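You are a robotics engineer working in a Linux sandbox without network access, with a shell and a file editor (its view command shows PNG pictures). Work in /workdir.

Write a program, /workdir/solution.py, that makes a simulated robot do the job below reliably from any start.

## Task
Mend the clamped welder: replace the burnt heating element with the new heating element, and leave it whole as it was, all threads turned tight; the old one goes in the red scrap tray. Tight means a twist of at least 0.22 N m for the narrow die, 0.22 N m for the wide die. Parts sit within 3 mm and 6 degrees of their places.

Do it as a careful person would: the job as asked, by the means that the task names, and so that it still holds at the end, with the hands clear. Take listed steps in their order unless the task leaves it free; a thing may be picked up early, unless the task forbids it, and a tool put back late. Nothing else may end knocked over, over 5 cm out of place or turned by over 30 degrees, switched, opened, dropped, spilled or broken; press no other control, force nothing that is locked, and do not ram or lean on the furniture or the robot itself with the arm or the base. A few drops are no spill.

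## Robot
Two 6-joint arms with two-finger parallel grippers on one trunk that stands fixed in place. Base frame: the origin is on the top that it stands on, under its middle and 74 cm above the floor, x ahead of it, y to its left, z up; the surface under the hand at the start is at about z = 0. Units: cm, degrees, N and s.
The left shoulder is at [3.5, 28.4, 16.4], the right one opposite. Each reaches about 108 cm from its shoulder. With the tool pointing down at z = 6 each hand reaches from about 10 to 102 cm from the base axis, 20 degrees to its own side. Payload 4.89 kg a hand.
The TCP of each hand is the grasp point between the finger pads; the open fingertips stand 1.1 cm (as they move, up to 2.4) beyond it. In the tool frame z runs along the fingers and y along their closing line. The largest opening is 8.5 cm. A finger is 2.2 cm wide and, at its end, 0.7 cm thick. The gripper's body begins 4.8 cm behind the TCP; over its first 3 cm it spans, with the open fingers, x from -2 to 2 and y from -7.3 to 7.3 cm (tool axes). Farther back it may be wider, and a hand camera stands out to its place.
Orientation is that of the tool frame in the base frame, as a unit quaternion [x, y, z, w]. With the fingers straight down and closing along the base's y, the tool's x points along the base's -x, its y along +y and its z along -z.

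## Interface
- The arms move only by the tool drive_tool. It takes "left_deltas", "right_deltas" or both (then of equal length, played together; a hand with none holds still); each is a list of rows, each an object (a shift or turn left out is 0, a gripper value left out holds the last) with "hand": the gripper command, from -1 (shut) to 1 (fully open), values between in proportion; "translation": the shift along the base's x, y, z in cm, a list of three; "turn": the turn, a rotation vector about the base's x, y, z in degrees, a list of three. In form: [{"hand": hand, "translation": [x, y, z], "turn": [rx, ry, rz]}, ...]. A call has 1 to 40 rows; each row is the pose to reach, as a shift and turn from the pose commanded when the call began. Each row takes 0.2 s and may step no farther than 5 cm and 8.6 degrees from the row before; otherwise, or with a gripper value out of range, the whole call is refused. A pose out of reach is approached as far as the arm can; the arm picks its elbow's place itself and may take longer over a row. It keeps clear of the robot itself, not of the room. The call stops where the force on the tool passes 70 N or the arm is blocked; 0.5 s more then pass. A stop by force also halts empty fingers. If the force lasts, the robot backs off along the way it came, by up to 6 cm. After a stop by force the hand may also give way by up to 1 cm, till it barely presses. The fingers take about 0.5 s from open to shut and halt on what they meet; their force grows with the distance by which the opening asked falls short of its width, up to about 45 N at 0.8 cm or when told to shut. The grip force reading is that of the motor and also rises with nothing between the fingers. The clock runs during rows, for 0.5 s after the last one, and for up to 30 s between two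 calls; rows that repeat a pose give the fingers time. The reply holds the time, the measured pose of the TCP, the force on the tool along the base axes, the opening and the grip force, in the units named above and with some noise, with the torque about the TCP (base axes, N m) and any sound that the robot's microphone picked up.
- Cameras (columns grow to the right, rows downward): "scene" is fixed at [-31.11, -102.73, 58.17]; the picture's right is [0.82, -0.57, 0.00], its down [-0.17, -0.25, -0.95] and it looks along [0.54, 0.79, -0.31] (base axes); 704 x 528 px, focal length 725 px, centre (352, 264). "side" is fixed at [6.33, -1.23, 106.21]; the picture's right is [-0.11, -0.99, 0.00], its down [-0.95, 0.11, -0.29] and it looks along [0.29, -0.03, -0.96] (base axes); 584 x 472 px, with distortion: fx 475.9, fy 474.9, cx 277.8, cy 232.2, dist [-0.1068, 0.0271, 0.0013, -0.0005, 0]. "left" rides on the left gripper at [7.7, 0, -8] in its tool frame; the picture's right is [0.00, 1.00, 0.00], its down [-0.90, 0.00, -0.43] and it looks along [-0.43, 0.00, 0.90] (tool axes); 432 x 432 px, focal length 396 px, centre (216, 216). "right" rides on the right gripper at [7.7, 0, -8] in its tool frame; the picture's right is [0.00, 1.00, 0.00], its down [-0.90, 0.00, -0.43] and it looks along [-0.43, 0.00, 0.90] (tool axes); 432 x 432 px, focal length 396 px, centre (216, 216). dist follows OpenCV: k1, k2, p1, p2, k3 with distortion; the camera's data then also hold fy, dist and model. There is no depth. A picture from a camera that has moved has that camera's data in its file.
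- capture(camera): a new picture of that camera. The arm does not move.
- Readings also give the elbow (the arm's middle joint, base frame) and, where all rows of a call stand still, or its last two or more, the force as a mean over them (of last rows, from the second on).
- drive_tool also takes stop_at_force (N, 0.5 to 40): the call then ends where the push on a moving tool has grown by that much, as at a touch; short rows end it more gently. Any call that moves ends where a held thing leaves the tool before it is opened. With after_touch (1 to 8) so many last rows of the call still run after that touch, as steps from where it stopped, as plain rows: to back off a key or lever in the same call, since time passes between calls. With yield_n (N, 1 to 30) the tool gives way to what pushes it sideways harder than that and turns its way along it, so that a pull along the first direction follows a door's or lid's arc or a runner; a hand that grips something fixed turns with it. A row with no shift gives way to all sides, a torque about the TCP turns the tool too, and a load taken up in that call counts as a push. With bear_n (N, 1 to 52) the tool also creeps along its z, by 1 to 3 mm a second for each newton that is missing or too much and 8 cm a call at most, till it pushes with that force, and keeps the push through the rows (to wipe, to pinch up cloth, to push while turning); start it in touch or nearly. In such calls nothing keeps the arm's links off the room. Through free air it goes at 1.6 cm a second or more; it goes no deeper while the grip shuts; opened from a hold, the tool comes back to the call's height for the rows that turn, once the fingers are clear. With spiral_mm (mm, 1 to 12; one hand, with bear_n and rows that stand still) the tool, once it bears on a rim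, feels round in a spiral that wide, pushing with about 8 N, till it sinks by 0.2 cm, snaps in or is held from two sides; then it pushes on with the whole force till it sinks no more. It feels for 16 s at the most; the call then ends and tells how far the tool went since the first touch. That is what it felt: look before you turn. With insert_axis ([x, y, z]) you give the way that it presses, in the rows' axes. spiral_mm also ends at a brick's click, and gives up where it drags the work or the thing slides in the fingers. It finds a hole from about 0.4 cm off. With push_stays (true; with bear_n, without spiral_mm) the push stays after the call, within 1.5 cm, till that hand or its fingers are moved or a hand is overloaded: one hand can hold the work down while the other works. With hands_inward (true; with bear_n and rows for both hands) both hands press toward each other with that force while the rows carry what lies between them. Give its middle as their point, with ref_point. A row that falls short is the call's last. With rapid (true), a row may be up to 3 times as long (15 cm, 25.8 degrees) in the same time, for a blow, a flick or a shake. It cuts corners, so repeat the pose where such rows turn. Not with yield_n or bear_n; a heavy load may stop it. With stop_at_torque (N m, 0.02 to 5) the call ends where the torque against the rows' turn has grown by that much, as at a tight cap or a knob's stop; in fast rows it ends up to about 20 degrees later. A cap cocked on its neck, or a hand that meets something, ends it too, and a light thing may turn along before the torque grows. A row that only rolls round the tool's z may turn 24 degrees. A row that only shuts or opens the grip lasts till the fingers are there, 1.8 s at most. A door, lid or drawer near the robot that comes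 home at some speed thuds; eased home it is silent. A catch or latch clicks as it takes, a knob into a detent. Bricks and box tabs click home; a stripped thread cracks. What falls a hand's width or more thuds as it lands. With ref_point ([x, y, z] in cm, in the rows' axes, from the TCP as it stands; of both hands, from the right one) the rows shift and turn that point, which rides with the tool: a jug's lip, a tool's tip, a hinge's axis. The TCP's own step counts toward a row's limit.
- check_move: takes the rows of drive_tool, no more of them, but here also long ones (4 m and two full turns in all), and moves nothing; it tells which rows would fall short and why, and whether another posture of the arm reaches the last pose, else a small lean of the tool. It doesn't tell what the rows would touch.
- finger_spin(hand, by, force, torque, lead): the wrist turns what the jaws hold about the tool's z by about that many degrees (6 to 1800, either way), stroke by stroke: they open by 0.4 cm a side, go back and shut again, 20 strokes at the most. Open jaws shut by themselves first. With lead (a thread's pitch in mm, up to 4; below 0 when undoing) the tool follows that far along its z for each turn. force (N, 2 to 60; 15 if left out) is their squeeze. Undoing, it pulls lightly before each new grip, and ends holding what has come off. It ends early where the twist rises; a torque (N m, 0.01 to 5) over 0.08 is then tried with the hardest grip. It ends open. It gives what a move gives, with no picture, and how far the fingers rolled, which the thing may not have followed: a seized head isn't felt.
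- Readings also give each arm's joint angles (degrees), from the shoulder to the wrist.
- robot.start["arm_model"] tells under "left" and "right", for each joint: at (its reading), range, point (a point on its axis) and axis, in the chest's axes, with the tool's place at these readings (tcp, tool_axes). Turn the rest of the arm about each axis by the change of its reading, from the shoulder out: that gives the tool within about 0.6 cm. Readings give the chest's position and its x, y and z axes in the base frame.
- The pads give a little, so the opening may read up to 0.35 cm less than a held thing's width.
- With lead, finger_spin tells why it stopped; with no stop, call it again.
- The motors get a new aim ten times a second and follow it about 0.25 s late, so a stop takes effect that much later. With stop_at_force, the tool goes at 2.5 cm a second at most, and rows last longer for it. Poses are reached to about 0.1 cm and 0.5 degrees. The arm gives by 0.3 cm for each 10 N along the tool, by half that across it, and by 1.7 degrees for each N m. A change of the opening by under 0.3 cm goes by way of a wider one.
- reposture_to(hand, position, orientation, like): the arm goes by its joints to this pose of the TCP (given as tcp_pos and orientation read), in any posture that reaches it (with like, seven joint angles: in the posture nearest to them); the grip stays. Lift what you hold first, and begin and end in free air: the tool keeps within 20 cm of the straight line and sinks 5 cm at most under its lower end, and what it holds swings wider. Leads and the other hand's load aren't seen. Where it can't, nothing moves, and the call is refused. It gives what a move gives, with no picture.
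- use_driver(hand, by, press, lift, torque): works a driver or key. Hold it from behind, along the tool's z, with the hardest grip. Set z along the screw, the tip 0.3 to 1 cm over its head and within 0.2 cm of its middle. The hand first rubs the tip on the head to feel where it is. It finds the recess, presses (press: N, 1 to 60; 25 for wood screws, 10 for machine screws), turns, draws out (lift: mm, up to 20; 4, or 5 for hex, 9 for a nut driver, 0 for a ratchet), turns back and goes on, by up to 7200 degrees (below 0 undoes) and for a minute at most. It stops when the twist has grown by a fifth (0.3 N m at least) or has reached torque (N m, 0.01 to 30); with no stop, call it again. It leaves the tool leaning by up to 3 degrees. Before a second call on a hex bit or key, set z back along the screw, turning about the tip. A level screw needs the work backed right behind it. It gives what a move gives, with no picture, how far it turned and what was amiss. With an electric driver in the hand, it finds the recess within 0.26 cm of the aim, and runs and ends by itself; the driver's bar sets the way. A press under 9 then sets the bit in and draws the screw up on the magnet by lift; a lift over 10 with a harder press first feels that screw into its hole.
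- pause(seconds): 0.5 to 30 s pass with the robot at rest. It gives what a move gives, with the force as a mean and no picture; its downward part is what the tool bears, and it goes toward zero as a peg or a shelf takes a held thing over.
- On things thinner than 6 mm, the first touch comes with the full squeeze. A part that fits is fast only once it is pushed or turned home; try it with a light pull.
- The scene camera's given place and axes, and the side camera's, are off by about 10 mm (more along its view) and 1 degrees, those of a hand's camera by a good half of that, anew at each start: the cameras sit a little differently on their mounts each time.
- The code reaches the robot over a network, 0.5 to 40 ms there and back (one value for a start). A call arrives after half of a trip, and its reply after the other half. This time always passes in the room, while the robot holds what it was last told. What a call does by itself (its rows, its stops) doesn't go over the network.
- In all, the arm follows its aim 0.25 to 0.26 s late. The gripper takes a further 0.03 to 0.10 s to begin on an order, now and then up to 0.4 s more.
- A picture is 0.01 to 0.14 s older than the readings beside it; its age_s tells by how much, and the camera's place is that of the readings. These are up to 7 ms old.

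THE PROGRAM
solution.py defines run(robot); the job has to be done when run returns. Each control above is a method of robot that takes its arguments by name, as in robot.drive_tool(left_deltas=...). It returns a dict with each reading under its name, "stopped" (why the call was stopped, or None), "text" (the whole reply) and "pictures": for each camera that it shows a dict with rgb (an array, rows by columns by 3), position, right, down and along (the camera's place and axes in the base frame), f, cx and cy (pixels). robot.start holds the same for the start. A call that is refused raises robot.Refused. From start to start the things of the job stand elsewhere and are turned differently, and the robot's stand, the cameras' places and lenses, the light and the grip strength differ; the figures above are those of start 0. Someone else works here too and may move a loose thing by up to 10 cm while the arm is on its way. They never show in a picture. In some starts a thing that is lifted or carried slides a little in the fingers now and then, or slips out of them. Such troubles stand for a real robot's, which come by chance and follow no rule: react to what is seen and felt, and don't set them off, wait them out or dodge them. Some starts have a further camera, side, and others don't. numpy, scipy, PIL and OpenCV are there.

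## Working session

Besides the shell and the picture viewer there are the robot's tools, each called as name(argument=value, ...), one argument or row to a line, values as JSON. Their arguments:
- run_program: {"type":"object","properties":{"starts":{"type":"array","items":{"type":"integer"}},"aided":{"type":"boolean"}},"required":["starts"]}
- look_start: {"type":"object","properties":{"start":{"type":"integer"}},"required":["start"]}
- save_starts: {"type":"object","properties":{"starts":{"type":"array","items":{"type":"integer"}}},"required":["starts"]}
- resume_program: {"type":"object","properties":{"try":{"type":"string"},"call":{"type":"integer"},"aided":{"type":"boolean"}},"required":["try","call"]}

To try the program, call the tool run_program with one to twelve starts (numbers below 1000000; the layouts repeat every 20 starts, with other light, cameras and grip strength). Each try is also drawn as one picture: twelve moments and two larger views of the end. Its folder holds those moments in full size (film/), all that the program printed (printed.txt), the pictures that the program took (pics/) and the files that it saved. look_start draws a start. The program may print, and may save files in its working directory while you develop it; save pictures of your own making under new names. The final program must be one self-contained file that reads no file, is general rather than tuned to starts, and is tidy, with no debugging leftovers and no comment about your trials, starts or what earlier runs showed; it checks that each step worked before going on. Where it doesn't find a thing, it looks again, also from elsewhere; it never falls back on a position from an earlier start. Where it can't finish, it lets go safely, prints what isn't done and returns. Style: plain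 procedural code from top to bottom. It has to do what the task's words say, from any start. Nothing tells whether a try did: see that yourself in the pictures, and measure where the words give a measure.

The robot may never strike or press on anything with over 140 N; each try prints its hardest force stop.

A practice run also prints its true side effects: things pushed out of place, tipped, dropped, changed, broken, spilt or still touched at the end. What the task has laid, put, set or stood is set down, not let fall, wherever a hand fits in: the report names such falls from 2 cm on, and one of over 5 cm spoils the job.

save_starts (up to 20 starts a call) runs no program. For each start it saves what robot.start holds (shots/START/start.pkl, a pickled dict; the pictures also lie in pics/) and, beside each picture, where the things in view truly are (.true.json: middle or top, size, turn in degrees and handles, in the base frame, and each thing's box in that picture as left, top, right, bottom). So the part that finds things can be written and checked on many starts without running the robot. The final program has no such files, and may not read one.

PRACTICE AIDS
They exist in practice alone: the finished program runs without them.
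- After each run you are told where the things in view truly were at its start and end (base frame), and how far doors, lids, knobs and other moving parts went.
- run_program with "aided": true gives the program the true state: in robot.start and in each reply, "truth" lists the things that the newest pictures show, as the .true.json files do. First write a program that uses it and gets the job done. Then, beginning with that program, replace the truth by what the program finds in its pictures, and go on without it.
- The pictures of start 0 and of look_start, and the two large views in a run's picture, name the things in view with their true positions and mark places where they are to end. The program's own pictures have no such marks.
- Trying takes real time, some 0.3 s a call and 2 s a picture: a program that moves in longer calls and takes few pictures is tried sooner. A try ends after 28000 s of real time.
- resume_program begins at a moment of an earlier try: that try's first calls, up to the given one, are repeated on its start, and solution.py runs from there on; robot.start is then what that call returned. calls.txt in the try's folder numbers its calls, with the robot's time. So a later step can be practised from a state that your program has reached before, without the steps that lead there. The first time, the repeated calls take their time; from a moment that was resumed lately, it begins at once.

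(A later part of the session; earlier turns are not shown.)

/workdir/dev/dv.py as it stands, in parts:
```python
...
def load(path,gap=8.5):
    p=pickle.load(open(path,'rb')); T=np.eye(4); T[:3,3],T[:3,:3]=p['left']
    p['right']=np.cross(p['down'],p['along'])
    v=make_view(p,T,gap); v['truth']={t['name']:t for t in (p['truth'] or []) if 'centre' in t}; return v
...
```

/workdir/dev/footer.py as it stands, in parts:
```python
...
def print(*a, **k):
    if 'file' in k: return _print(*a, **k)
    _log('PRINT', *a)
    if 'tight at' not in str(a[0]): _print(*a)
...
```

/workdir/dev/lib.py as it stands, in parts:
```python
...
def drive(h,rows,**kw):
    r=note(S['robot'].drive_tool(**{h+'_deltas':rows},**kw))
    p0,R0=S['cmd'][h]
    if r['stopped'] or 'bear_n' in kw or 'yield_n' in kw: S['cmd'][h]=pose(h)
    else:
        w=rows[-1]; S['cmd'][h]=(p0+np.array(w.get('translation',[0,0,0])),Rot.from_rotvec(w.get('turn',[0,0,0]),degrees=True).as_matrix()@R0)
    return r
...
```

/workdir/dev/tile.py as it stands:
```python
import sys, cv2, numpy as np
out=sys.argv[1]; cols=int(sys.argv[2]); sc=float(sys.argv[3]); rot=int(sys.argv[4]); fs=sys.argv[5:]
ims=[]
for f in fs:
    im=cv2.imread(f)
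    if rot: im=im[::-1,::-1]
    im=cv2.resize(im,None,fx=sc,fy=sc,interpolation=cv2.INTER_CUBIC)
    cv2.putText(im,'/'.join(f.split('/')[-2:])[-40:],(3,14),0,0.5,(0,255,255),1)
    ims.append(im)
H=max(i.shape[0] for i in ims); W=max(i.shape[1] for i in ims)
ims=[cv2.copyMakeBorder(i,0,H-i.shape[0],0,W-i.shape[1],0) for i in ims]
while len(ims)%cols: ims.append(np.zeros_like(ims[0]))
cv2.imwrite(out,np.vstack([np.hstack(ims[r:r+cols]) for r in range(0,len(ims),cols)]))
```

```bash
cd /workdir; f=runs/018_start0/log.txt; awk '$1>=43 && $1<=72' $f | sed "s/'translation'/t/; s/'turn'/r/; s/stopped in row/S/; s/(left hand).*//" | cut -c1-190; grep "'hand': -1" $f | sed "s/.*{} //" | head -20; ls runs/018_start0/film; python3 dev/tile.py dev/v1.png 2 0.9 0 $(ls runs/018_start0/film/*.png | tail -2)
```

```text
  43   67.5   . 1 {'hand': 0.13} {} [38.39, 0.88, 14.51] F [-0.3, 1.1, 0.3] T [-0.02, -0.01, 0.03] g 4.85 0.0 j -53.1 
  44   68.4   . 2 {t: [-0.2, 0.04, -3.0], r: [-0.08, 0.23, 0.19]} {} [38.22, 0.98, 11.46] F [0.1, 0.5, -0.3] T [0.02, 0.01, -0.03] g 4.85 0.1 j -53.0 
  45   69.3   . 2 {t: [-0.02, -0.05, 0.04], r: [-0.32, -0.0, 0.0]} {} [38.17, 0.93, 11.47] F [-0.1, 0.1, 0.4] T [0.02, -0.02, 0.01] g 4.85 0.1 j -53.2 
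  46   70.2   . 2 {t: [0.02, -0.01, 0.03], r: [0.0, -0.33, 0.0]} {} [38.15, 0.86, 11.57] F [0.3, -0.4, -0.5] T [0.02, 0.0, -0.01] g 4.85 0.1 j -53.1 
  47   71.2   . 2 {t: [0.04, 0.05, -0.05], r: [0.4, 0.0, 0.0]} {} [38.16, 0.86, 11.48] F [0.2, -0.6, -0.4] T [0.06, -0.01, -0.02] g 4.85 0.0 j -52.9 
  48   72.1   . 2 {t: [0.03, 0.05, 0.02], r: [-0.0, 0.32, 0.0]} {} [38.2, 0.96, 11.48] F [0.4, -0.5, -0.1] T [0.0, 0.0, -0.03] g 4.85 0.0 j -53.0 
  49   73.0   . 2 {t: [-0.01, -0.03, 0.02], r: [-0.32, -0.0, 0.0]} {} [38.15, 0.84, 11.56] F [0.1, 1.2, -0.8] T [0.01, 0.02, 0.01] g 4.85 0.0 j -53.1 
  50   74.0   . 2 {t: [0.04, 0.07, -0.04], r: [0.0, -0.25, 0.0]} {} [38.22, 0.95, 11.57] F [-0.1, -0.2, -0.6] T [-0.02, 0.03, 0.03] g 4.85 0.1 j -53.2 
  51   76.1   . 8 {t: [-0.03, -0.03, -3.07]} {'stop_at_force': 8} [38.17, 0.97, 8.5] F [0.2, -0.4, 0.0] T [-0.02, -0.03, 0.01] g 4.85 0.0 j -53.2 
  52   77.6   . 5 {r: [0.0, 0.0, -110.8], t: [0.0, 0.0, 0.0]} {} [38.13, 0.93, 8.59] F [-0.2, 0.4, 0.0] T [-0.01, 0.0, 0.0] g 4.85 0.1 j -163.7 
  53   78.6   . 2 {t: [0.06, -0.01, -0.09], r: [-0.04, -0.23, 0.01]} {} [38.2, 0.89, 8.45] F [0.4, -0.5, -0.1] T [-0.02, -0.02, -0.01] g 4.85 0.0 j -163.5 
  54   79.5   . 2 {t: [-0.01, 0.03, 0.04], r: [0.25, 0.0, -0.33]} {} [38.21, 0.89, 8.46] F [0.1, -0.2, -0.1] T [0.0, -0.03, 0.02] g 4.85 0.1 j -163.7 
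  55   80.4   . 2 {t: [-0.01, 0.03, 0.03], r: [-0.23, 0.0, 0.0]} {} [38.13, 0.95, 8.46] F [-0.4, -0.1, -0.7] T [-0.02, 0.0, -0.02] g 4.85 0.0 j -163.7 
  56   81.4   . 2 {t: [0.05, -0.02, 0.03], r: [-0.23, 0.0, 0.0]} {} [38.17, 0.91, 8.44] F [-0.9, 1.1, -0.6] T [0.01, -0.01, 0.02] g 4.85 0.1 j -163.9 
  57   82.5   . 1 {'hand': -1.0} {} [38.2, 0.99, 8.45] F [1.0, 3.5, 1.3] T [0.11, -0.07, 0.04] g 3.46 44.7 j -163.8 
  58   85.8   . 14 {r: [0.0, 0.0, 328.0], t: [0.0, 0.0, 0.11]} {} [38.16, 1.04, 8.57] F [-3.5, 7.6, -1.3] T [0.06, -0.03, -0.05] g 3.41 44.4 j 164.3 
  59   87.2   . 8 {t: [0.0, 0.0, 1.2]} {'stop_at_force': 10} [38.16, 1.03, 8.57] F [-4.1, 2.8, 0.1] T [0.11, -0.02, 0.02] g 3.41 44.6 j 164.4 S 4 
  59   87.2 FEEL narrow die True [38.16  1.03  5.48] y127.4 t0.0 seat [-0.11 -0.03  0.07]
  60   88.6   . 1 {'hand': 0.11} {} [38.16, 1.03, 8.57] F [-0.1, 0.0, 0.1] T [0.02, -0.01, 0.02] g 4.74 0.0 j 164.5 
  61   92.0   . 14 {r: [0.0, 0.0, -328.5], t: [0.0, 0.0, 0.0]} {} [38.23, 0.93, 8.58] F [-0.7, -0.1, -0.6] T [-0.02, -0.01, -0.03] g 4.74 0.1 j -164.7 
  62   93.0   . 2 {t: [-0.04, -0.01, 0.03], r: [0.34, -0.07, -0.12]} {} [38.23, 0.92, 8.58] F [-0.1, 0.4, -0.1] T [0.01, 0.0, 0.0] g 4.74 0.0 j -164.3 
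  63   93.9   . 2 {t: [-0.03, 0.0, 0.03], r: [-0.0, 0.24, -0.0]} {} [38.23, 0.92, 8.59] F [0.2, -0.8, -0.2] T [0.01, 0.01, 0.02] g 4.74 0.0 j -164.3 
  64   94.8   . 2 {t: [-0.03, 0.0, 0.02], r: [-0.0, 0.24, -0.0]} {} [38.09, 0.88, 8.6] F [-1.1, 0.2, 0.8] T [-0.02, -0.01, 0.0] g 4.74 0.1 j -164.5 
  65   95.7   . 2 {t: [0.09, 0.04, 0.01], r: [-0.0, -0.46, -0.0]} {} [38.26, 0.96, 8.68] F [-0.5, -1.2, -0.1] T [-0.01, -0.01, -0.03] g 4.74 0.0 j -164.4 
  66   96.7   . 2 {t: [-0.06, -0.03, -0.06], r: [-0.0, 0.24, -0.0]} {} [38.25, 0.96, 8.56] F [0.2, -0.4, 0.2] T [0.02, -0.06, -0.03] g 4.74 0.1 j -164.4 
  67   97.6   . 2 {t: [-0.05, -0.03, 0.04], r: [-0.0, 0.24, -0.0]} {} [38.15, 0.9, 8.63] F [0.4, -0.8, 0.1] T [0.01, 0.02, 0.02] g 4.74 0.1 j -164.5 
  68   98.5   . 2 {t: [0.04, 0.02, -0.02], r: [0.0, -0.48, -0.23]} {} [38.15, 0.9, 8.63] F [-0.2, -0.1, -0.7] T [-0.02, -0.01, -0.01] g 4.74 0.1 j -164.8 
  69   99.5   . 1 {'hand': -1.0} {} [38.22, 0.99, 8.65] F [2.0, 1.9, 0.1] T [0.11, -0.04, 0.0] g 3.43 44.2 j -164.8 
  70  102.8   . 14 {r: [0.0, 0.0, 328.0], t: [0.0, 0.0, 0.11]} {} [38.19, 0.99, 8.75] F [2.0, 3.6, 0.4] T [-0.08, 0.01, -0.02] g 3.43 45.0 j 163.3 
  71  104.1   . 8 {t: [0.0, 0.0, 1.2]} {'stop_at_force': 10} [38.19, 0.99, 8.75] F [1.1, 0.6, -0.8] T [0.0, -0.01, -0.06] g 3.43 44.7 j 163.3 S 4 
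  71  104.1 FEEL narrow die True [38.21  0.99  5.66] y126.3 t0.4 seat [-0.07  0.02  0.25]
  72  105.1   . 1 {'hand': 0.11} {} [38.13, 0.9, 8.77] F [0.7, -0.7, 0.4] T [-0.04, 0.0, 0.0] g 4.73 0.0 j 163.4 
[38.2, 0.99, 8.45] F [1.0, 3.5, 1.3] T [0.11, -0.07, 0.04] g 3.46 44.7 j -163.8 
[38.22, 0.99, 8.65] F [2.0, 1.9, 0.1] T [0.11, -0.04, 0.0] g 3.43 44.2 j -164.8 
[38.22, 0.99, 8.71] F [-0.7, 0.9, 1.8] T [-0.04, 0.01, -0.04] g 3.41 44.6 j -164.2 
[38.23, 0.97, 8.88] F [0.5, 2.5, 2.8] T [0.05, -0.01, -0.02] g 3.4 43.8 j -164.2 
[38.25, 0.96, 8.97] F [1.8, 3.0, 0.3] T [-0.01, -0.02, -0.02] g 3.45 44.4 j -164.6 
[38.14, 1.01, 9.17] F [1.3, 3.1, 2.1] T [0.02, -0.03, -0.04] g 3.45 44.9 j -163.9 
[38.22, 0.99, 9.3] F [0.9, 0.1, 3.0] T [0.19, -0.04, -0.01] g 3.48 44.5 j -164.1 
[38.2, -7.01, 8.58] F [-1.2, 0.9, 3.4] T [0.42, -0.19, 0.02] g 4.99 44.3 j -164.2 
[38.28, -7.04, 8.62] F [4.5, 1.1, -0.4] T [-0.36, 0.21, -0.03] g 4.97 44.5 j -164.5 
[38.22, -7.03, 8.77] F [2.4, 3.3, 0.7] T [-0.07, 0.03, -0.01] g 4.97 44.4 j -163.9 
[38.2, -7.01, 8.86] F [-2.6, 4.8, 1.9] T [0.16, -0.1, -0.03] g 4.87 44.7 j -163.6 
[38.24, -7.04, 9.02] F [0.1, 0.4, 2.2] T [0.01, 0.01, 0.0] g 4.83 44.4 j -164.4 
[38.22, -7.02, 9.06] F [1.8, 3.8, 0.8] T [-0.05, -0.02, 0.0] g 4.84 43.8 j -164.7 
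[38.24, -7.03, 9.24] F [0.3, 4.9, 3.7] T [-0.03, 0.01, -0.02] g 4.87 43.7 j -164.5 
[38.2, -14.18, 6.1] F [-0.5, -0.5, -0.3] T [-0.01, -0.02, 0.0] g 5.58 45.0 j -41.9 
[38.15, -3.04, 6.41] F [-0.9, 0.2, 0.0] T [-0.42, -0.15, 0.0] g 5.61 44.6 j -49.6 
[38.21, -14.68, 6.89] F [0.1, 0.5, 0.5] T [0.0, -0.01, 0.01] g 4.4 44.4 j -41.7 
00_0s.png
01_29s.png
02_49s.png
03_81s.png
04_104s.png
05_124s.png
06_155s.png
07_188s.png
08_237s.png
09_296s.png
10_349s.png
11_425s.png
```

View /workdir/dev/v1.png

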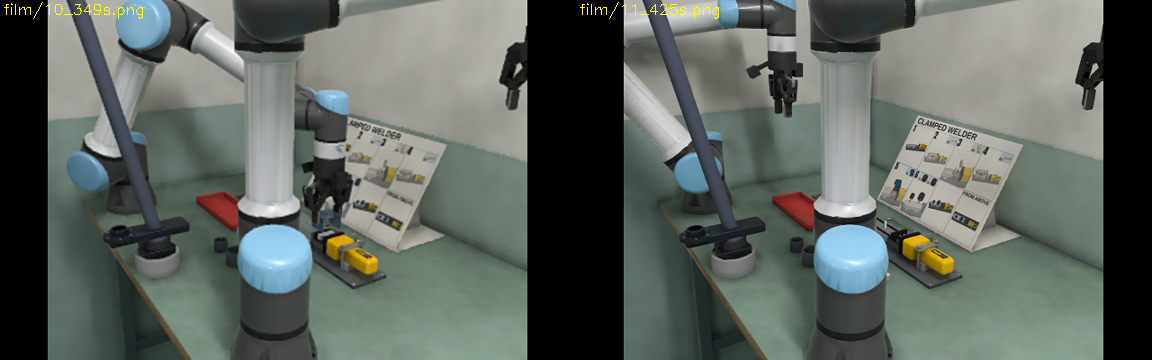

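```bash
cd /workdir
cat > dev/arm.py <<'E'
import pickle,numpy as np
from scipy.spatial.transform import Rotation as Rot
from scipy.optimize import least_squares
np.set_printoptions(precision=1,suppress=True)
s=pickle.load(open('/workdir/shots/0/start.pkl','rb')); M=s['arm_model']['left']; Z=np.array(s['chest position'])
def fk(q):
    T=np.eye(4); pts=[]
    for i in range(7):
        p=np.array(M['point'][i]); a=np.array(M['axis'][i]); pts.append(T[:3,:3]@p+T[:3,3]+Z)
        R=Rot.from_rotvec(a*np.radians(q[i]-M['at'][i])).as_matrix(); A=np.eye(4); A[:3,:3]=R; A[:3,3]=p-R@p; T=T@A
    return T[:3,:3]@M['tcp']+T[:3,3]+Z, T[:3,:3]@np.array(M['tool_axes']).T, pts
def ik(p,R):
    def r(q): a,b,_=fk(q); return np.r_[a-p,Rot.from_matrix(b@R.T).as_rotvec()*30,q[2]]
    return least_squares(r,M['at']).x
if __name__=='__main__':
    D=np.diag([-1.,1,-1]); Ry=lambda a:Rot.from_euler('y',a,degrees=True).as_matrix()
    for p,l in [((23.15,21.6,26.2),0),((31.9,21.4,26.5),25),((37.5,32,39.5),25),((37.5,24,39.5),25),((16.7,0.9,12),0),((28.7,14,12),0),((18.7,14,12),0),((18.7,14,3),0),((30,38,12),0),((21,21.5,26),25),((25,40,39),25)]:
        q=ik(np.array(p),Ry(l)@D); print(p,l,q,'elbow',fk(q)[2][3],'wrist',fk(q)[2][4])
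E
python3 dev/arm.py; python3 dev/tile.py dev/v1.png 2 1 0 shots/0/pics/000_side.png shots/7/pics/000_scene.png
```

```text
(23.15, 21.6, 26.2) 0 [ 19.8 -38.   -0.  127.3  89.3  90.   19.8] elbow [-18.9  50.2  49.9] wrist [18.  36.9 50.4]
(31.9, 21.4, 26.5) 25 [ 10.9 -11.6   0.  109.6  73.4  85.4   9.9] elbow [-2.5 42.9 58. ] wrist [35.6 35.6 52.6]
(37.5, 32, 39.5) 25 [-4.7 -9.2  0.  88.5 54.3 92.  -4.3] elbow [-0.7 40.7 58.4] wrist [37.6 43.9 65.6]
(37.5, 24, 39.5) 25 [ 6.2 -5.7  0.  85.5 54.9 87.4  5.6] elbow [ 1.7 41.8 58.7] wrist [40.1 37.6 65.6]
(16.7, 0.9, 12) 0 [ 57.   -2.3  -0.  127.6 125.3  90.   57. ] elbow [ 4.5 43.  58.9] wrist [21.9 16.2 36.2]
(28.7, 14, 12) 0 [ 29.2 -12.5   0.  136.1 123.6  90.   29.2] elbow [-2.4 45.9 57.9] wrist [26.2 30.  36.2]
(18.7, 14, 12) 0 [ 39.8 -22.7  -0.  142.4 119.7  90.   39.8] elbow [-7.  51.9 55.6] wrist [19.1 30.2 36.2]
(18.7, 14, 3) 0 [ 39.8  -8.1   0.  151.  142.9  90.   39.8] elbow [ 1.  45.3 58.5] wrist [19.1 30.2 27.2]
(30, 38, 12) 0 [-24.  -38.6   0.  148.6 110.   90.  -24. ] elbow [-18.   30.6  49.6] wrist [15.7 45.5 36.2]
(21, 21.5, 26) 25 [ 14.8 -26.   -0.  119.7  69.5  83.8  13.4] elbow [-12.2  46.1  54.6] wrist [25.6 36.1 52. ]
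(25, 40, 39) 25 [-23.3 -29.1  -0.  102.3  50.   99.6 -21.3] elbow [-12.7  33.2  53.5] wrist [21.8 48.  64.9]
```

View /workdir/dev/v1.png

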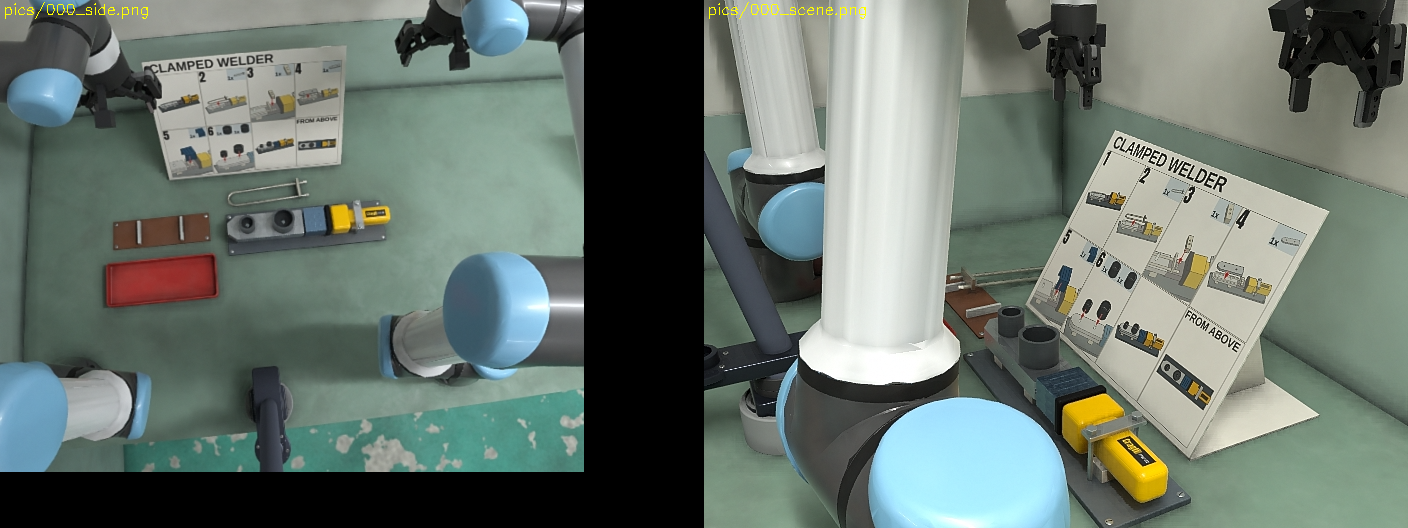

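```bash
cd /workdir && wc -l src/*.py && cat src/00_head.py src/10_geometry.py src/20_shapes.py
```

```text
    7 src/00_head.py
  174 src/10_geometry.py
   75 src/20_shapes.py
  144 src/30_vision.py
  156 src/40_motion.py
  207 src/50_finding.py
  301 src/60_job.py
 1064 total
"""Replaces the burnt heating element of the clamped welder, with the left arm and its camera.

The dies, the terminal guard, the upper half plate and the porcelain bridge come off and wait on
the table; the burnt element goes into the scrap tray; the new one goes in and the rest goes back
in the leaflet's order.  Things are found by fitting edge models of them to the pictures.
Units are cm, degrees and N; poses are 4 x 4 matrices in the base frame.
"""
import math
from types import SimpleNamespace

import cv2
import numpy as np
from scipy import fft, ndimage
from scipy.spatial.transform import Rotation


# ---------------------------------------------------------------- poses

def frame(position=(0, 0, 0), turn=(0, 0, 0)):
    """A 4 x 4 pose from a position and a rotation vector in degrees."""
    pose = np.eye(4)
    pose[:3, :3] = Rotation.from_rotvec(np.array(turn, float), degrees=True).as_matrix()
    pose[:3, 3] = position
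    return pose


def upright(x, y, z, yaw=0.0):
    return frame((x, y, z), (0, 0, yaw))


def inverse(pose):
    return np.linalg.inv(pose)


def carry(pose, points):
    """Points given in a frame, seen from outside it."""
    return np.asarray(points, float) @ pose[:3, :3].T + pose[:3, 3]


def turn_of(pose):
    return Rotation.from_matrix(pose[:3, :3]).as_rotvec(degrees=True)


def yaw_of(pose):
    return math.degrees(math.atan2(pose[1, 0], pose[0, 0]))


def tilt_of(pose):
    return math.degrees(math.acos(np.clip(pose[2, 2], -1, 1)))


def apart(first, second):
    """Distance and angle between two poses."""
    between = inverse(first) @ second
    return np.linalg.norm(between[:3, 3]), np.linalg.norm(turn_of(between))


def raised(pose, height):
    return frame((0, 0, height)) @ pose


def unit(vectors):
    return vectors / (np.linalg.norm(vectors, axis=-1, keepdims=True) + 1e-12)


# ---------------------------------------------------------------- shapes
# A shape has edge samples (point, tangent and the normals of the two faces
# that meet there) and convex solids (rows of bounding planes).

SAMPLE_STEP = 0.2
UP = np.array([0.0, 0.0, 1.0])


def samples(*columns):
    return np.stack(np.broadcast_arrays(*columns), axis=-2).reshape(-1, 4, 3)


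def walk(path):
    """Evenly spaced points along a polyline in the xy plane, with their tangents."""
    path = np.c_[np.array(path, float), np.zeros(len(path))]
    sides = np.diff(path, axis=0)
    ends = np.cumsum(np.linalg.norm(sides, axis=1))
    way = np.arange(SAMPLE_STEP / 2, ends[-1], SAMPLE_STEP)
    side = np.searchsorted(ends, way)
    tangents = unit(sides)[side]
    return path[side + 1] - tangents * (ends[side] - way)[:, None], tangents


def prism(outline, low, high):
    """An upright prism over a counter-clockwise outline; its solid holds only for a convex one."""
    points, tangents = walk(outline + outline[:1])
    outward = np.cross(tangents, UP)
    corners = np.c_[outline, np.zeros(len(outline))]
    walls = unit(np.cross(np.roll(corners, -1, axis=0) - corners, UP))
    heights = np.arange(low + SAMPLE_STEP / 2, high, SAMPLE_STEP)[:, None, None]
    edges = [samples(points + high * UP, tangents, outward, UP),
             samples(points + low * UP, tangents, outward, -UP),
             samples(corners + heights * UP, UP, walls, np.roll(walls, 1, axis=0))]
    planes = np.r_[np.c_[walls, -(walls * corners).sum(1)], [[0, 0, 1, -high], [0, 0, -1, low]]]
    return {"edges": np.concatenate(edges), "solids": [planes]}


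def marking(outline, height):
    """A closed line on a level face, such as the rim of a hole."""
    points, tangents = walk(outline + outline[:1])
    return {"edges": samples(points + height * UP, tangents, UP, -UP), "solids": []}


def tube(path, height, radius):
    """A round rod along a level path; only its silhouette shows."""
    points, tangents = walk(path)
    outward = np.cross(tangents, UP)

    def around(shift):
        angles = np.radians(np.arange(0, 360, 15) + shift)[:, None, None]
        return np.cos(angles) * outward + np.sin(angles) * UP

    surface = points + height * UP + radius * around(0)
    return {"edges": samples(surface, tangents, around(-7.5), around(7.5)), "solids": []}


def arc(x, y, radius, first, last, count):
    return [(x + radius * math.cos(a), y + radius * math.sin(a))
            for a in np.radians(np.linspace(first, last, count))]


def circle(x, y, radius):
    return arc(x, y, radius, 0, 360, 37)[:-1]


def oblong(near, far, half_width, y=0.0):
    return [(near, y - half_width), (far, y - half_width), (far, y + half_width), (near, y + half_width)]


def rounded(length, width, radius):
    x, y = length / 2 - radius, width / 2 - radius
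    return (arc(x, y, radius, 0, 90, 5) + arc(-x, y, radius, 90, 180, 5)
            + arc(-x, -y, radius, 180, 270, 5) + arc(x, -y, radius, 270, 360, 5))


def joined(*shapes):
    return {"edges": np.concatenate([shape["edges"] for shape in shapes]),
            "solids": [solid for shape in shapes for solid in shape["solids"]]}


def posed(shape, pose):
    edges = shape["edges"] @ pose[:3, :3].T
    edges[:, 0] += pose[:3, 3]
    return {"edges": edges, "solids": [solid @ inverse(pose) for solid in shape["solids"]]}


def unseen(shape):
    """A shape that hides and blocks but whose edges aren't looked for."""
    return {"edges": shape["edges"][:0], "solids": shape["solids"]}


def wire(shape):
    """A shape whose edges are looked for but which hides nothing."""
    return {"edges": shape["edges"], "solids": []}


def visible_edges(shape, eye, screens=()):
    """The edge samples that show from the point eye, past the shape itself and the screens."""
    edges = shape["edges"]
    rays = eye - edges[:, 0]
    facing = (edges[:, 2:] * rays[:, None]).sum(2) > 0
    sharp = (edges[:, 2] * edges[:, 3]).sum(1) < 0.7
    edges = edges[(facing[:, 0] != facing[:, 1]) | (sharp & facing[:, 0])]
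    for planes in [*shape["solids"], *screens]:
        depth = edges[:, 0] @ planes[:, :3].T + planes[:, 3] + 0.02
        rate = (eye - edges[:, 0]) @ planes[:, :3].T + 1e-9
        crossing = -depth / rate
        enters = np.where(rate < 0, crossing, 0).max(1, initial=0)
        leaves = np.where(rate > 0, crossing, 1).min(1, initial=1)
        edges = edges[enters >= leaves]
    return edges


def clearance(points, solids):
    """About how far each point is outside all the solids."""
    return np.min([(points @ planes[:, :3].T + planes[:, 3]).max(1) for planes in solids], axis=0)


# ---------------------------------------------------------------- the things of the job
# The welder's frame lies on the table under the middle of the heating plate, with x towards
# the handle.  A part's frame lies under its middle and is parallel to the welder's when fitted.

def die_shape(radius, bore, height):
    return joined(prism(circle(0, 0, radius), 0, height), marking(circle(0, 0, bore), height))


def guard_shape(length=4.6, half=2.8, height=3.65, wall=0.15):
    section = [(-half, 0), (wall - half, 0), (wall - half, height - wall), (half - wall, height - wall),
               (half - wall, 0), (half, 0), (half, height), (-half, height)]
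    lying = frame(turn=(0, 0, 90)) @ frame(turn=(90, 0, 0))
    return joined(posed(wire(prism(section, -length / 2, length / 2)), lying),
                  unseen(prism(oblong(-length / 2, length / 2, half), height - wall, height)),
                  *[unseen(prism(oblong(-length / 2, length / 2, wall / 2, side * (half - wall / 2)), 0, height))
                    for side in (-1, 1)])


FLANGE = 7.5
PLATE_OUTLINE = [(-8.5, -1.28), (-6.4, -2.8), (8.5, -2.8), (8.5, 2.8), (-6.4, 2.8), (-8.5, 1.28)]
PLATE = joined(prism(PLATE_OUTLINE, 0, 1.2), *[marking(circle(x, 0, 0.46), 1.2) for x in (-4, 4)])
BRIDGE = joined(prism(oblong(-0.7, 0.7, 2.2), 0, 1.2), *[marking(circle(0, y, 0.25), 1.2) for y in (-0.6, 0.6)])
ELEMENT = joined(tube([(FLANGE - 0.28, 1.7)] + arc(-7.87, 0, 1.7, 90, 270, 7) + [(FLANGE - 0.28, -1.7)], 0.55, 0.29),
                 prism(oblong(FLANGE - 0.28, FLANGE + 0.28, 2.4), 0, 2.05),
                 *[tube([(FLANGE + 0.28, y), (9.88, y)], 0.55, 0.3) for y in (-1.7, 1.7)])
TRAY = joined(prism(rounded(25, 10, 1.0), 0, 2.2), marking(rounded(24, 9, 0.5), 2.2))
TRAY_FLOOR = 0.3
BODY = joined(prism(oblong(-9, 30, 5), 0, 0.8),
              *[marking(circle(-8.2, y, 0.4), 0.85) for y in (-4.2, 4.2)],
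              unseen(prism(PLATE_OUTLINE, 3.0, 4.2)),
              unseen(prism(oblong(-5, 13.5, 2.3), 0.8, 3.0)),
              unseen(prism(oblong(13.5, 20, 3.2), 0.8, 6.6)),
              unseen(prism(oblong(20, 31, 4.0), 0.8, 8.0)))


def part(shape, seat, size, grip, clear, push=8, symmetry=360):
    """seat: x and z in the welder; size: length, width and height; grip: x and z of the fingertips;
    clear: the height above the seat where it is free; push: the force that seats it;
    symmetry: the turn after which it looks the same, 0 if it is round."""
    return SimpleNamespace(shape=shape, seat=frame((seat[0], 0, seat[1])), size=size, grip=grip,
                           clear=clear, push=push, symmetry=symmetry)


NARROW, WIDE, GUARD, UPPER = "narrow die", "wide die", "terminal guard", "upper half plate"
PORCELAIN, BURNT, NEW, SCRAP = "porcelain bridge", "burnt heating element", "new heating element", "scrap tray"
PARTS = {
    NARROW: part(die_shape(1.75, 1.25, 2.88), (-4, 5.4), (3.5, 3.5, 2.9), (0, 0.8), 1.5, symmetry=0),
    WIDE: part(die_shape(2.5, 2.06, 3.54), (4, 5.4), (5, 5, 3.5), (0, 1.0), 1.5, symmetry=0),
    GUARD: part(guard_shape(), (11.1, 2.6), (4.6, 5.6, 3.7), (0, 1.4), 4.2, push=14, symmetry=180),
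    UPPER: part(PLATE, (0, 4.2), (17, 5.6, 1.2), (0, 0.2), 2.6),
    PORCELAIN: part(BRIDGE, (11.2, 4.5), (1.4, 4.4, 1.2), (0.4, 0.2), 1.5, symmetry=180),
    BURNT: part(ELEMENT, (2.35, 3.7), (19.8, 4.8, 2.1), (FLANGE + 0.1, 0.5), 1.2),
    NEW: part(ELEMENT, (2.35, 3.7), (19.8, 4.8, 2.1), (FLANGE + 0.1, 0.5), 1.2),
    SCRAP: part(TRAY, (0, 0), (25, 10, 2.2), None, 0, symmetry=180),
}
WELDER = joined(BODY, posed(prism(PLATE_OUTLINE, 0, 2.4), frame((0, 0, 3.0))),
                *[posed(PARTS[name].shape, PARTS[name].seat) for name in (NARROW, WIDE, GUARD)])

TOOL_DOWN = frame(turn=(0, 180, 0))
WIDEST = 8.5


def tip_reach(gap):
    """How far the fingertips stand beyond the TCP at this opening."""
    return float(np.interp(gap, [2, 3.5, 5.05, 5.63, 7.05, 8.53], [2.4, 2.29, 2.09, 1.97, 1.62, 1.06]))


def fingers(gap, margin):
    """The two fingers in the tool's frame, grown by a margin."""
    inner, outer, tip = gap / 2 - margin, gap / 2 + 0.7 + margin, tip_reach(gap) + margin
    side = [(inner, -6), (outer + 2.6, -6), (outer + 2.6, tip - 4.5), (outer, tip), (inner, tip)]
    finger = posed(prism(side, -1.1 - margin, 1.1 + margin), frame(turn=(90, 0, 0)))
    return joined(*[posed(finger, frame(turn=(0, 0, turn))) for turn in (-90, 90)])
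```

```bash
cd /workdir && cat src/30_vision.py src/40_motion.py
```

```text
# ---------------------------------------------------------------- vision

def edge_field(image, blur):
    """Edge energy of a colour image by doubled direction, in units of the image's own grain."""
    mix = np.array([[1, 1, 1], [2, -2, 0], [1, 1, -2]], np.float32) / 3
    channels = cv2.GaussianBlur(image.astype(np.float32) @ mix.T, (0, 0), blur)
    across = cv2.Sobel(channels, cv2.CV_32F, 1, 0)
    down = cv2.Sobel(channels, cv2.CV_32F, 0, 1)
    field = np.dstack([(across ** 2 - down ** 2).sum(2), (2 * across * down).sum(2)])
    energy = np.linalg.norm(field, axis=2)
    return field / (np.median(energy[energy > 0]) + 1.0)


def make_view(picture, tool, gap):
    """What the fitting needs of a hand-camera picture."""
    rgb = np.ascontiguousarray(picture["rgb"], np.uint8)
    if picture.get("dist") is not None:
        lens = [[picture["f"], 0, picture["cx"]], [0, picture.get("fy", picture["f"]), picture["cy"]], [0, 0, 1]]
        square = [[picture["f"], 0, picture["cx"]], [0, picture["f"], picture["cy"]], [0, 0, 1]]
        rgb = cv2.undistort(rgb, np.array(lens), np.array(picture["dist"], float), None, np.array(square))
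    camera = frame(picture["position"])
    axes = np.array([picture["right"], picture["down"], picture["along"]], float)
    camera[:3, :3] = Rotation.from_matrix(axes.T).as_matrix()
    doubled = cv2.resize(rgb, None, fx=2, fy=2, interpolation=cv2.INTER_CUBIC)
    return {"rgb": rgb, "field": edge_field(doubled, 1.4), "camera": camera, "tool": tool,
            "f": picture["f"], "centre": np.array([picture["cx"], picture["cy"]]) - 0.5,
            "fingers": posed(fingers(gap, 0.2), tool)}


def project(view, to_camera, points):
    local = carry(to_camera, points)
    return local[..., :2] / np.maximum(local[..., 2:], 0.5) * view["f"] + view["centre"]


def in_picture(view, pixels, border=3):
    size = np.array(view["rgb"].shape[1::-1])
    return ((pixels > border) & (pixels < size - 1 - border)).all(-1)


def match_edges(shape, pose, view, mount, reach, screens=()):
    """For each visible edge sample: its pixel and normal, and the offset and merit of the picture's edges near it."""
    camera = inverse(pose) @ view["camera"] @ mount
    edges = visible_edges(shape, camera[:3, 3], [solid @ pose for solid in [*view["fingers"]["solids"], *screens]])
    edges = edges[in_picture(view, project(view, inverse(camera), edges[:, 0]))]
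    pixels = project(view, inverse(camera), edges[:, 0])
    along = unit(project(view, inverse(camera), edges[:, 0] + 0.01 * edges[:, 1]) - pixels)
    normals = along[:, ::-1] * [1, -1]
    if not len(edges):
        return edges, pixels, normals, np.zeros(0), np.zeros(0)

    steps = np.arange(-2.5 * reach - 0.5, 2.5 * reach + 0.6, 0.5)
    grid = 2 * (pixels[:, None] + normals[:, None] * steps[:, None]) + 0.5
    field = cv2.remap(view["field"], grid.astype(np.float32), None, cv2.INTER_LINEAR)
    doubled = np.c_[normals[:, 0] ** 2 - normals[:, 1] ** 2, 2 * normals[:, 0] * normals[:, 1]]
    strength = np.sqrt(np.maximum((field * doubled[:, None]).sum(2), 0))
    before, middle, after = strength[:, :-2], strength[:, 1:-1], strength[:, 2:]
    peaks = (middle > before) & (middle >= after)
    offsets = steps[1:-1] + 0.25 * (after - before) / np.maximum(2 * middle - before - after, 1e-6) * peaks
    merit = peaks * middle ** 2 / (middle ** 2 + 16) * np.exp(-0.5 * (offsets / reach) ** 2)
    return edges, pixels, normals, (merit * offsets).sum(1) / (merit.sum(1) + 1e-6), merit.max(1)


def fit(shape, pose, views, mount, spread, reaches, mount_spread=1e-4, screens=()):
    """Moves a shape, and the camera on its mount if allowed, until the edges agree with the views.

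    spread and mount_spread bound the three shifts and three turns; reaches are the
    shrinking search widths in pixels.  Returns the pose, the mount and a score from 0 to 1.
    """
    stiffness = np.diag(1 / np.r_[np.ones(6) * spread, np.ones(6) * mount_spread] ** 2)
    change = np.zeros(12)

    def state(values):
        return pose @ frame(values[:3], values[3:6]), mount @ frame(values[6:9], values[9:])

    for reach in reaches:
        now, seat = state(change)
        nudged = [state(change + 1e-3 * axis) for axis in np.eye(12)]
        normal, gradient, earned, possible = stiffness.copy(), -stiffness @ change, 0.0, 5.0
        for view in views:
            edges, pixels, normals, offsets, merit = match_edges(shape, now, view, seat, reach, screens)
            # Long lengthwise edges must not outvote the few that run across.
            lengthwise = np.abs(edges[:, 1, 0]) > 0.95
            share = np.where(lengthwise, min(1, ((~lengthwise).sum() + 10) / (lengthwise.sum() + 10)), 1)
            moved = np.array([project(view, inverse(view["camera"] @ m) @ p, edges[:, 0]) for p, m in nudged])
            slopes = ((moved - pixels) * normals).sum(2) / 1e-3
            weighted = slopes * share * merit / max(reach, 1.5) ** 2
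            normal += weighted @ slopes.T
            gradient += weighted @ offsets
            earned += share @ merit
            possible += share.sum()
        change += np.linalg.solve(normal, gradient)
    return (*state(change), earned / possible)


def level_grid(middle, cells, cell, height):
    """Points of a level square round middle; columns run along x and rows along y."""
    ticks = (np.arange(cells) - cells // 2) * cell
    return np.dstack([*np.meshgrid(middle[0] + ticks, middle[1] + ticks), np.full((cells, cells), height)])


def resample(view, mount, grid):
    """The picture's colours at the grid points, and where they are really seen."""
    to_camera = inverse(view["camera"] @ mount)
    pixels = project(view, to_camera, grid).astype(np.float32)
    clear = np.zeros(view["rgb"].shape[:2], np.uint8)
    clear[3:-3, 3:-3] = 1
    outline = view["fingers"]["edges"][:, 0]
    for side in np.split(project(view, to_camera, outline).astype(np.int32), 2):
        cv2.fillConvexPoly(clear, cv2.convexHull(side), 0)
    colours = cv2.remap(view["rgb"], pixels, None, cv2.INTER_LINEAR, borderMode=cv2.BORDER_REPLICATE)
    return colours, cv2.remap(clear, pixels, None, cv2.INTER_NEAREST) > 0


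def search(shape, rest, view, mount, middle, yaw_step, count, cells=320, cell=0.2):
    """The likeliest places and yaws of a shape lying in the pose rest, by matching its outline from above."""
    edges = visible_edges(posed(shape, rest), 1e4 * UP)
    edges = edges[np.abs(edges[:, 1, 2]) < 0.7]
    levels = np.round(edges[:, 0, 2] / 1.5)
    layers = []
    for level in np.unique(levels):
        chosen = edges[levels == level]
        colours, seen = resample(view, mount, level_grid(middle, cells, cell, chosen[:, 0, 2].mean()))
        field = edge_field(colours, 0.7) @ np.array([1, 1j]) * seen
        field = ndimage.gaussian_filter(field / (np.abs(field) + 16), 0.8)
        layers.append((chosen[:, 0] @ [1, 1j, 0], chosen[:, 1] @ [1, 1j, 0], fft.fft2(field.astype(np.complex64))))

    yaws = np.arange(0, 360, yaw_step)
    scores = []
    for turn in np.exp(1j * np.radians(yaws)):
        spectrum = 0
        for points, tangents, layer in layers:
            spots = np.round(points * turn / cell)
            template = np.zeros((cells, cells), np.complex64)
            np.add.at(template, (spots.imag.astype(int), spots.real.astype(int)), -(tangents * turn) ** 2)
            spectrum = spectrum + layer * fft.fft2(template).conj()
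        scores.append(fft.ifft2(spectrum).real)
    scores = np.array(scores)
    window = (max(1, 30 // yaw_step), 9, 9)
    peaks = np.argwhere(scores == ndimage.maximum_filter(scores, window, mode="wrap"))
    peaks = peaks[np.argsort(-scores[tuple(peaks.T)])[:count]]
    grid = level_grid(middle, cells, cell, 0.0)
    return [upright(*grid[row, column], yaws[k]) @ rest for k, row, column in peaks]


# ---------------------------------------------------------------- moving the arm

ARM_AXIS = np.array([6.0, 42.0])
ARM_OFFSET = 13.4
WRIST_RANGE = 168
CARRY_HEIGHT = 9.6


class Setback(Exception):
    """A step didn't work out."""


def reading_pose(reply, hand):
    pose = frame(reply[hand + "_tcp_pos"])
    pose[:3, :3] = Rotation.from_quat(reply[hand + "_orientation"]).as_matrix()
    return pose


def read(job, reply):
    job.reply = reply
    job.tool = reading_pose(reply, "left")
    job.gap = reply["left_finger_gap"]
    job.wrist = reply["left_joint angles"][-1]


def drive(job, rows, **options):
    """Plays rows on the left arm and tells whether all of them ran.  Notices a lost part."""
    read(job, job.robot.drive_tool(left_deltas=rows, **options))
    if job.held:
        job.places[job.held] = job.tool @ job.in_hand
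        if job.gap < 0.5 * job.held_width:
            name, job.held = job.held, None
            raise Setback(f"the {name} slipped out of the fingers")
    return job.reply["stopped"] is None


def row_between(start, end):
    return {"translation": (end[:3, 3] - start[:3, 3]).tolist(), "turn": turn_of(end @ inverse(start)).tolist()}


def arm_heading(tool):
    """The direction in which the arm stretches to reach this pose."""
    x, y = (tool[:2, 3] - 14 * tool[:2, 2]) - ARM_AXIS
    return math.degrees(math.atan2(y, x) + math.asin(min(1, ARM_OFFSET / math.hypot(x, y))))


def wrist_angle(tool):
    return (yaw_of(tool @ TOOL_DOWN) - arm_heading(tool) + 180) % 360 - 180


def course(start, end, pivot):
    """Poses from start to end: the point pivot of the tool goes straight, and the wrist stays in its range."""
    swing = wrist_angle(end) + arm_heading(end) - wrist_angle(start) - arm_heading(start)
    lean = turn_of(inverse(upright(0, 0, 0, swing) @ start) @ end)
    first, last = carry(start, pivot), carry(end, pivot)
    count = math.ceil(max(np.linalg.norm(last - first) / 3.5, (abs(swing) + np.linalg.norm(lean)) / 7.5, 1))
    poses = []
    for share in np.arange(1, count + 1) / count:
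        pose = upright(0, 0, 0, swing * share) @ start @ frame(turn=lean * share)
        pose[:3, 3] += first + (last - first) * share - carry(pose, pivot)
        poses.append(pose)
    return poses


def go(job, *targets):
    """Moves through the targets and comes to rest.  A held part turns about its own middle."""
    poses = [job.tool]
    for target in targets:
        poses += course(poses[-1], target, job.in_hand[:3, 3] if job.held else np.zeros(3))
    poses.append(poses[-1])
    for first in range(0, len(poses) - 1, 22):
        if not drive(job, [row_between(poses[first], pose) for pose in poses[first + 1:first + 23]]):
            raise Setback("the arm was stopped on its way")
    distance, angle = apart(job.tool, targets[-1])
    if distance > 1.5 or angle > 5:
        raise Setback("the arm fell short of its aim")


def settle(job, target):
    """Goes to a pose and corrects what the arm has missed it by."""
    go(job, target)
    for _ in range(6):
        row = row_between(job.tool, target)
        shift, turn = np.array(row["translation"]), np.array(row["turn"])
        if (np.abs(shift) < [0.03, 0.03, 0.1]).all() and np.abs(turn).max() < 0.3:
            break
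        drive(job, [{"translation": (0.85 * shift).tolist(), "turn": (turn * (np.abs(turn) > 0.2)).tolist()}] * 2)


def at_height(pose, height):
    return raised(pose, height - pose[2, 3])


def travel(job, target):
    """Up, round, across and down to the target, keeping the hand and its load over the welder's top."""
    below = 2.4
    if job.held:
        below = job.tool[2, 3] - carry(job.tool @ job.in_hand, PARTS[job.held].shape["edges"][:, 0])[:, 2].min()
    height = max(job.table + CARRY_HEIGHT + below, job.tool[2, 3], target[2, 3])
    start, end = at_height(job.tool, height), at_height(target, height)
    stations = [start]
    if job.held:
        turned = end.copy()
        turned[:3, 3] += (start @ job.in_hand - end @ job.in_hand)[:3, 3]
        stations.append(turned)
    if job.welder is not None and abs(end[1, 3] - start[1, 3]) > 10:
        # The leaflet stands behind the welder, so long sideways ways are made in front of it.
        lane = job.welder[0, 3] + 9
        stations += [frame((lane - pose[0, 3], 0, 0)) @ pose for pose in (stations[-1], end) if pose[0, 3] > lane]
    go(job, *stations, end, target)


def reachable(job, target):
    if abs(wrist_angle(target)) > WRIST_RANGE:
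        return False
    poses = course(job.tool, at_height(target, target[2, 3] + 12), np.zeros(3))
    rows = [row_between(job.tool, pose) for pose in poses[len(poses) // 2::8] + poses[-1:] + [target]]
    reply = job.robot.check_move(left_deltas=rows)
    return "short" not in reply["text"]


def feel(job, shift, force, step):
    """Moves straight in steps until the push has grown by force.  Tells whether it touched."""
    count = min(40, math.ceil(np.linalg.norm(shift) / step))
    rows = [{"translation": (np.array(shift) * (i + 1) / count).tolist()} for i in range(count)]
    return not drive(job, rows, stop_at_force=force)


def roll(job, angle, rise=0.0, step=23.8, **options):
    """Turns the hand about the vertical, rising evenly meanwhile."""
    count = max(1, math.ceil(abs(angle) / step))
    return drive(job, [{"turn": [0, 0, angle * (i + 1) / count], "translation": [0, 0, rise * (i + 1) / count]}
                       for i in range(count)], **options)


def open_to(job, gap):
    job.held = None
    if abs(job.gap - gap) > 0.3:
        drive(job, [{"hand": min(1.0, 2 * gap / WIDEST - 1)}])


def shut_on(job, name, width, in_hand):
    drive(job, [{"hand": -1.0}])
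    if abs(job.gap - width) > 0.4:
        raise Setback(f"the fingers didn't close on the {name}")
    job.held, job.held_width, job.in_hand = name, width, in_hand


def stow_right_arm(job):
    tool = reading_pose(job.reply, "right")
    shift = np.array([55, -52, 42]) - tool[:3, 3]
    count = math.ceil(np.linalg.norm(shift) / 4) + 1
    rows = [{"translation": (shift * (i + 1) / count).tolist()} for i in range(count)]
    read(job, job.robot.drive_tool(right_deltas=rows))
```

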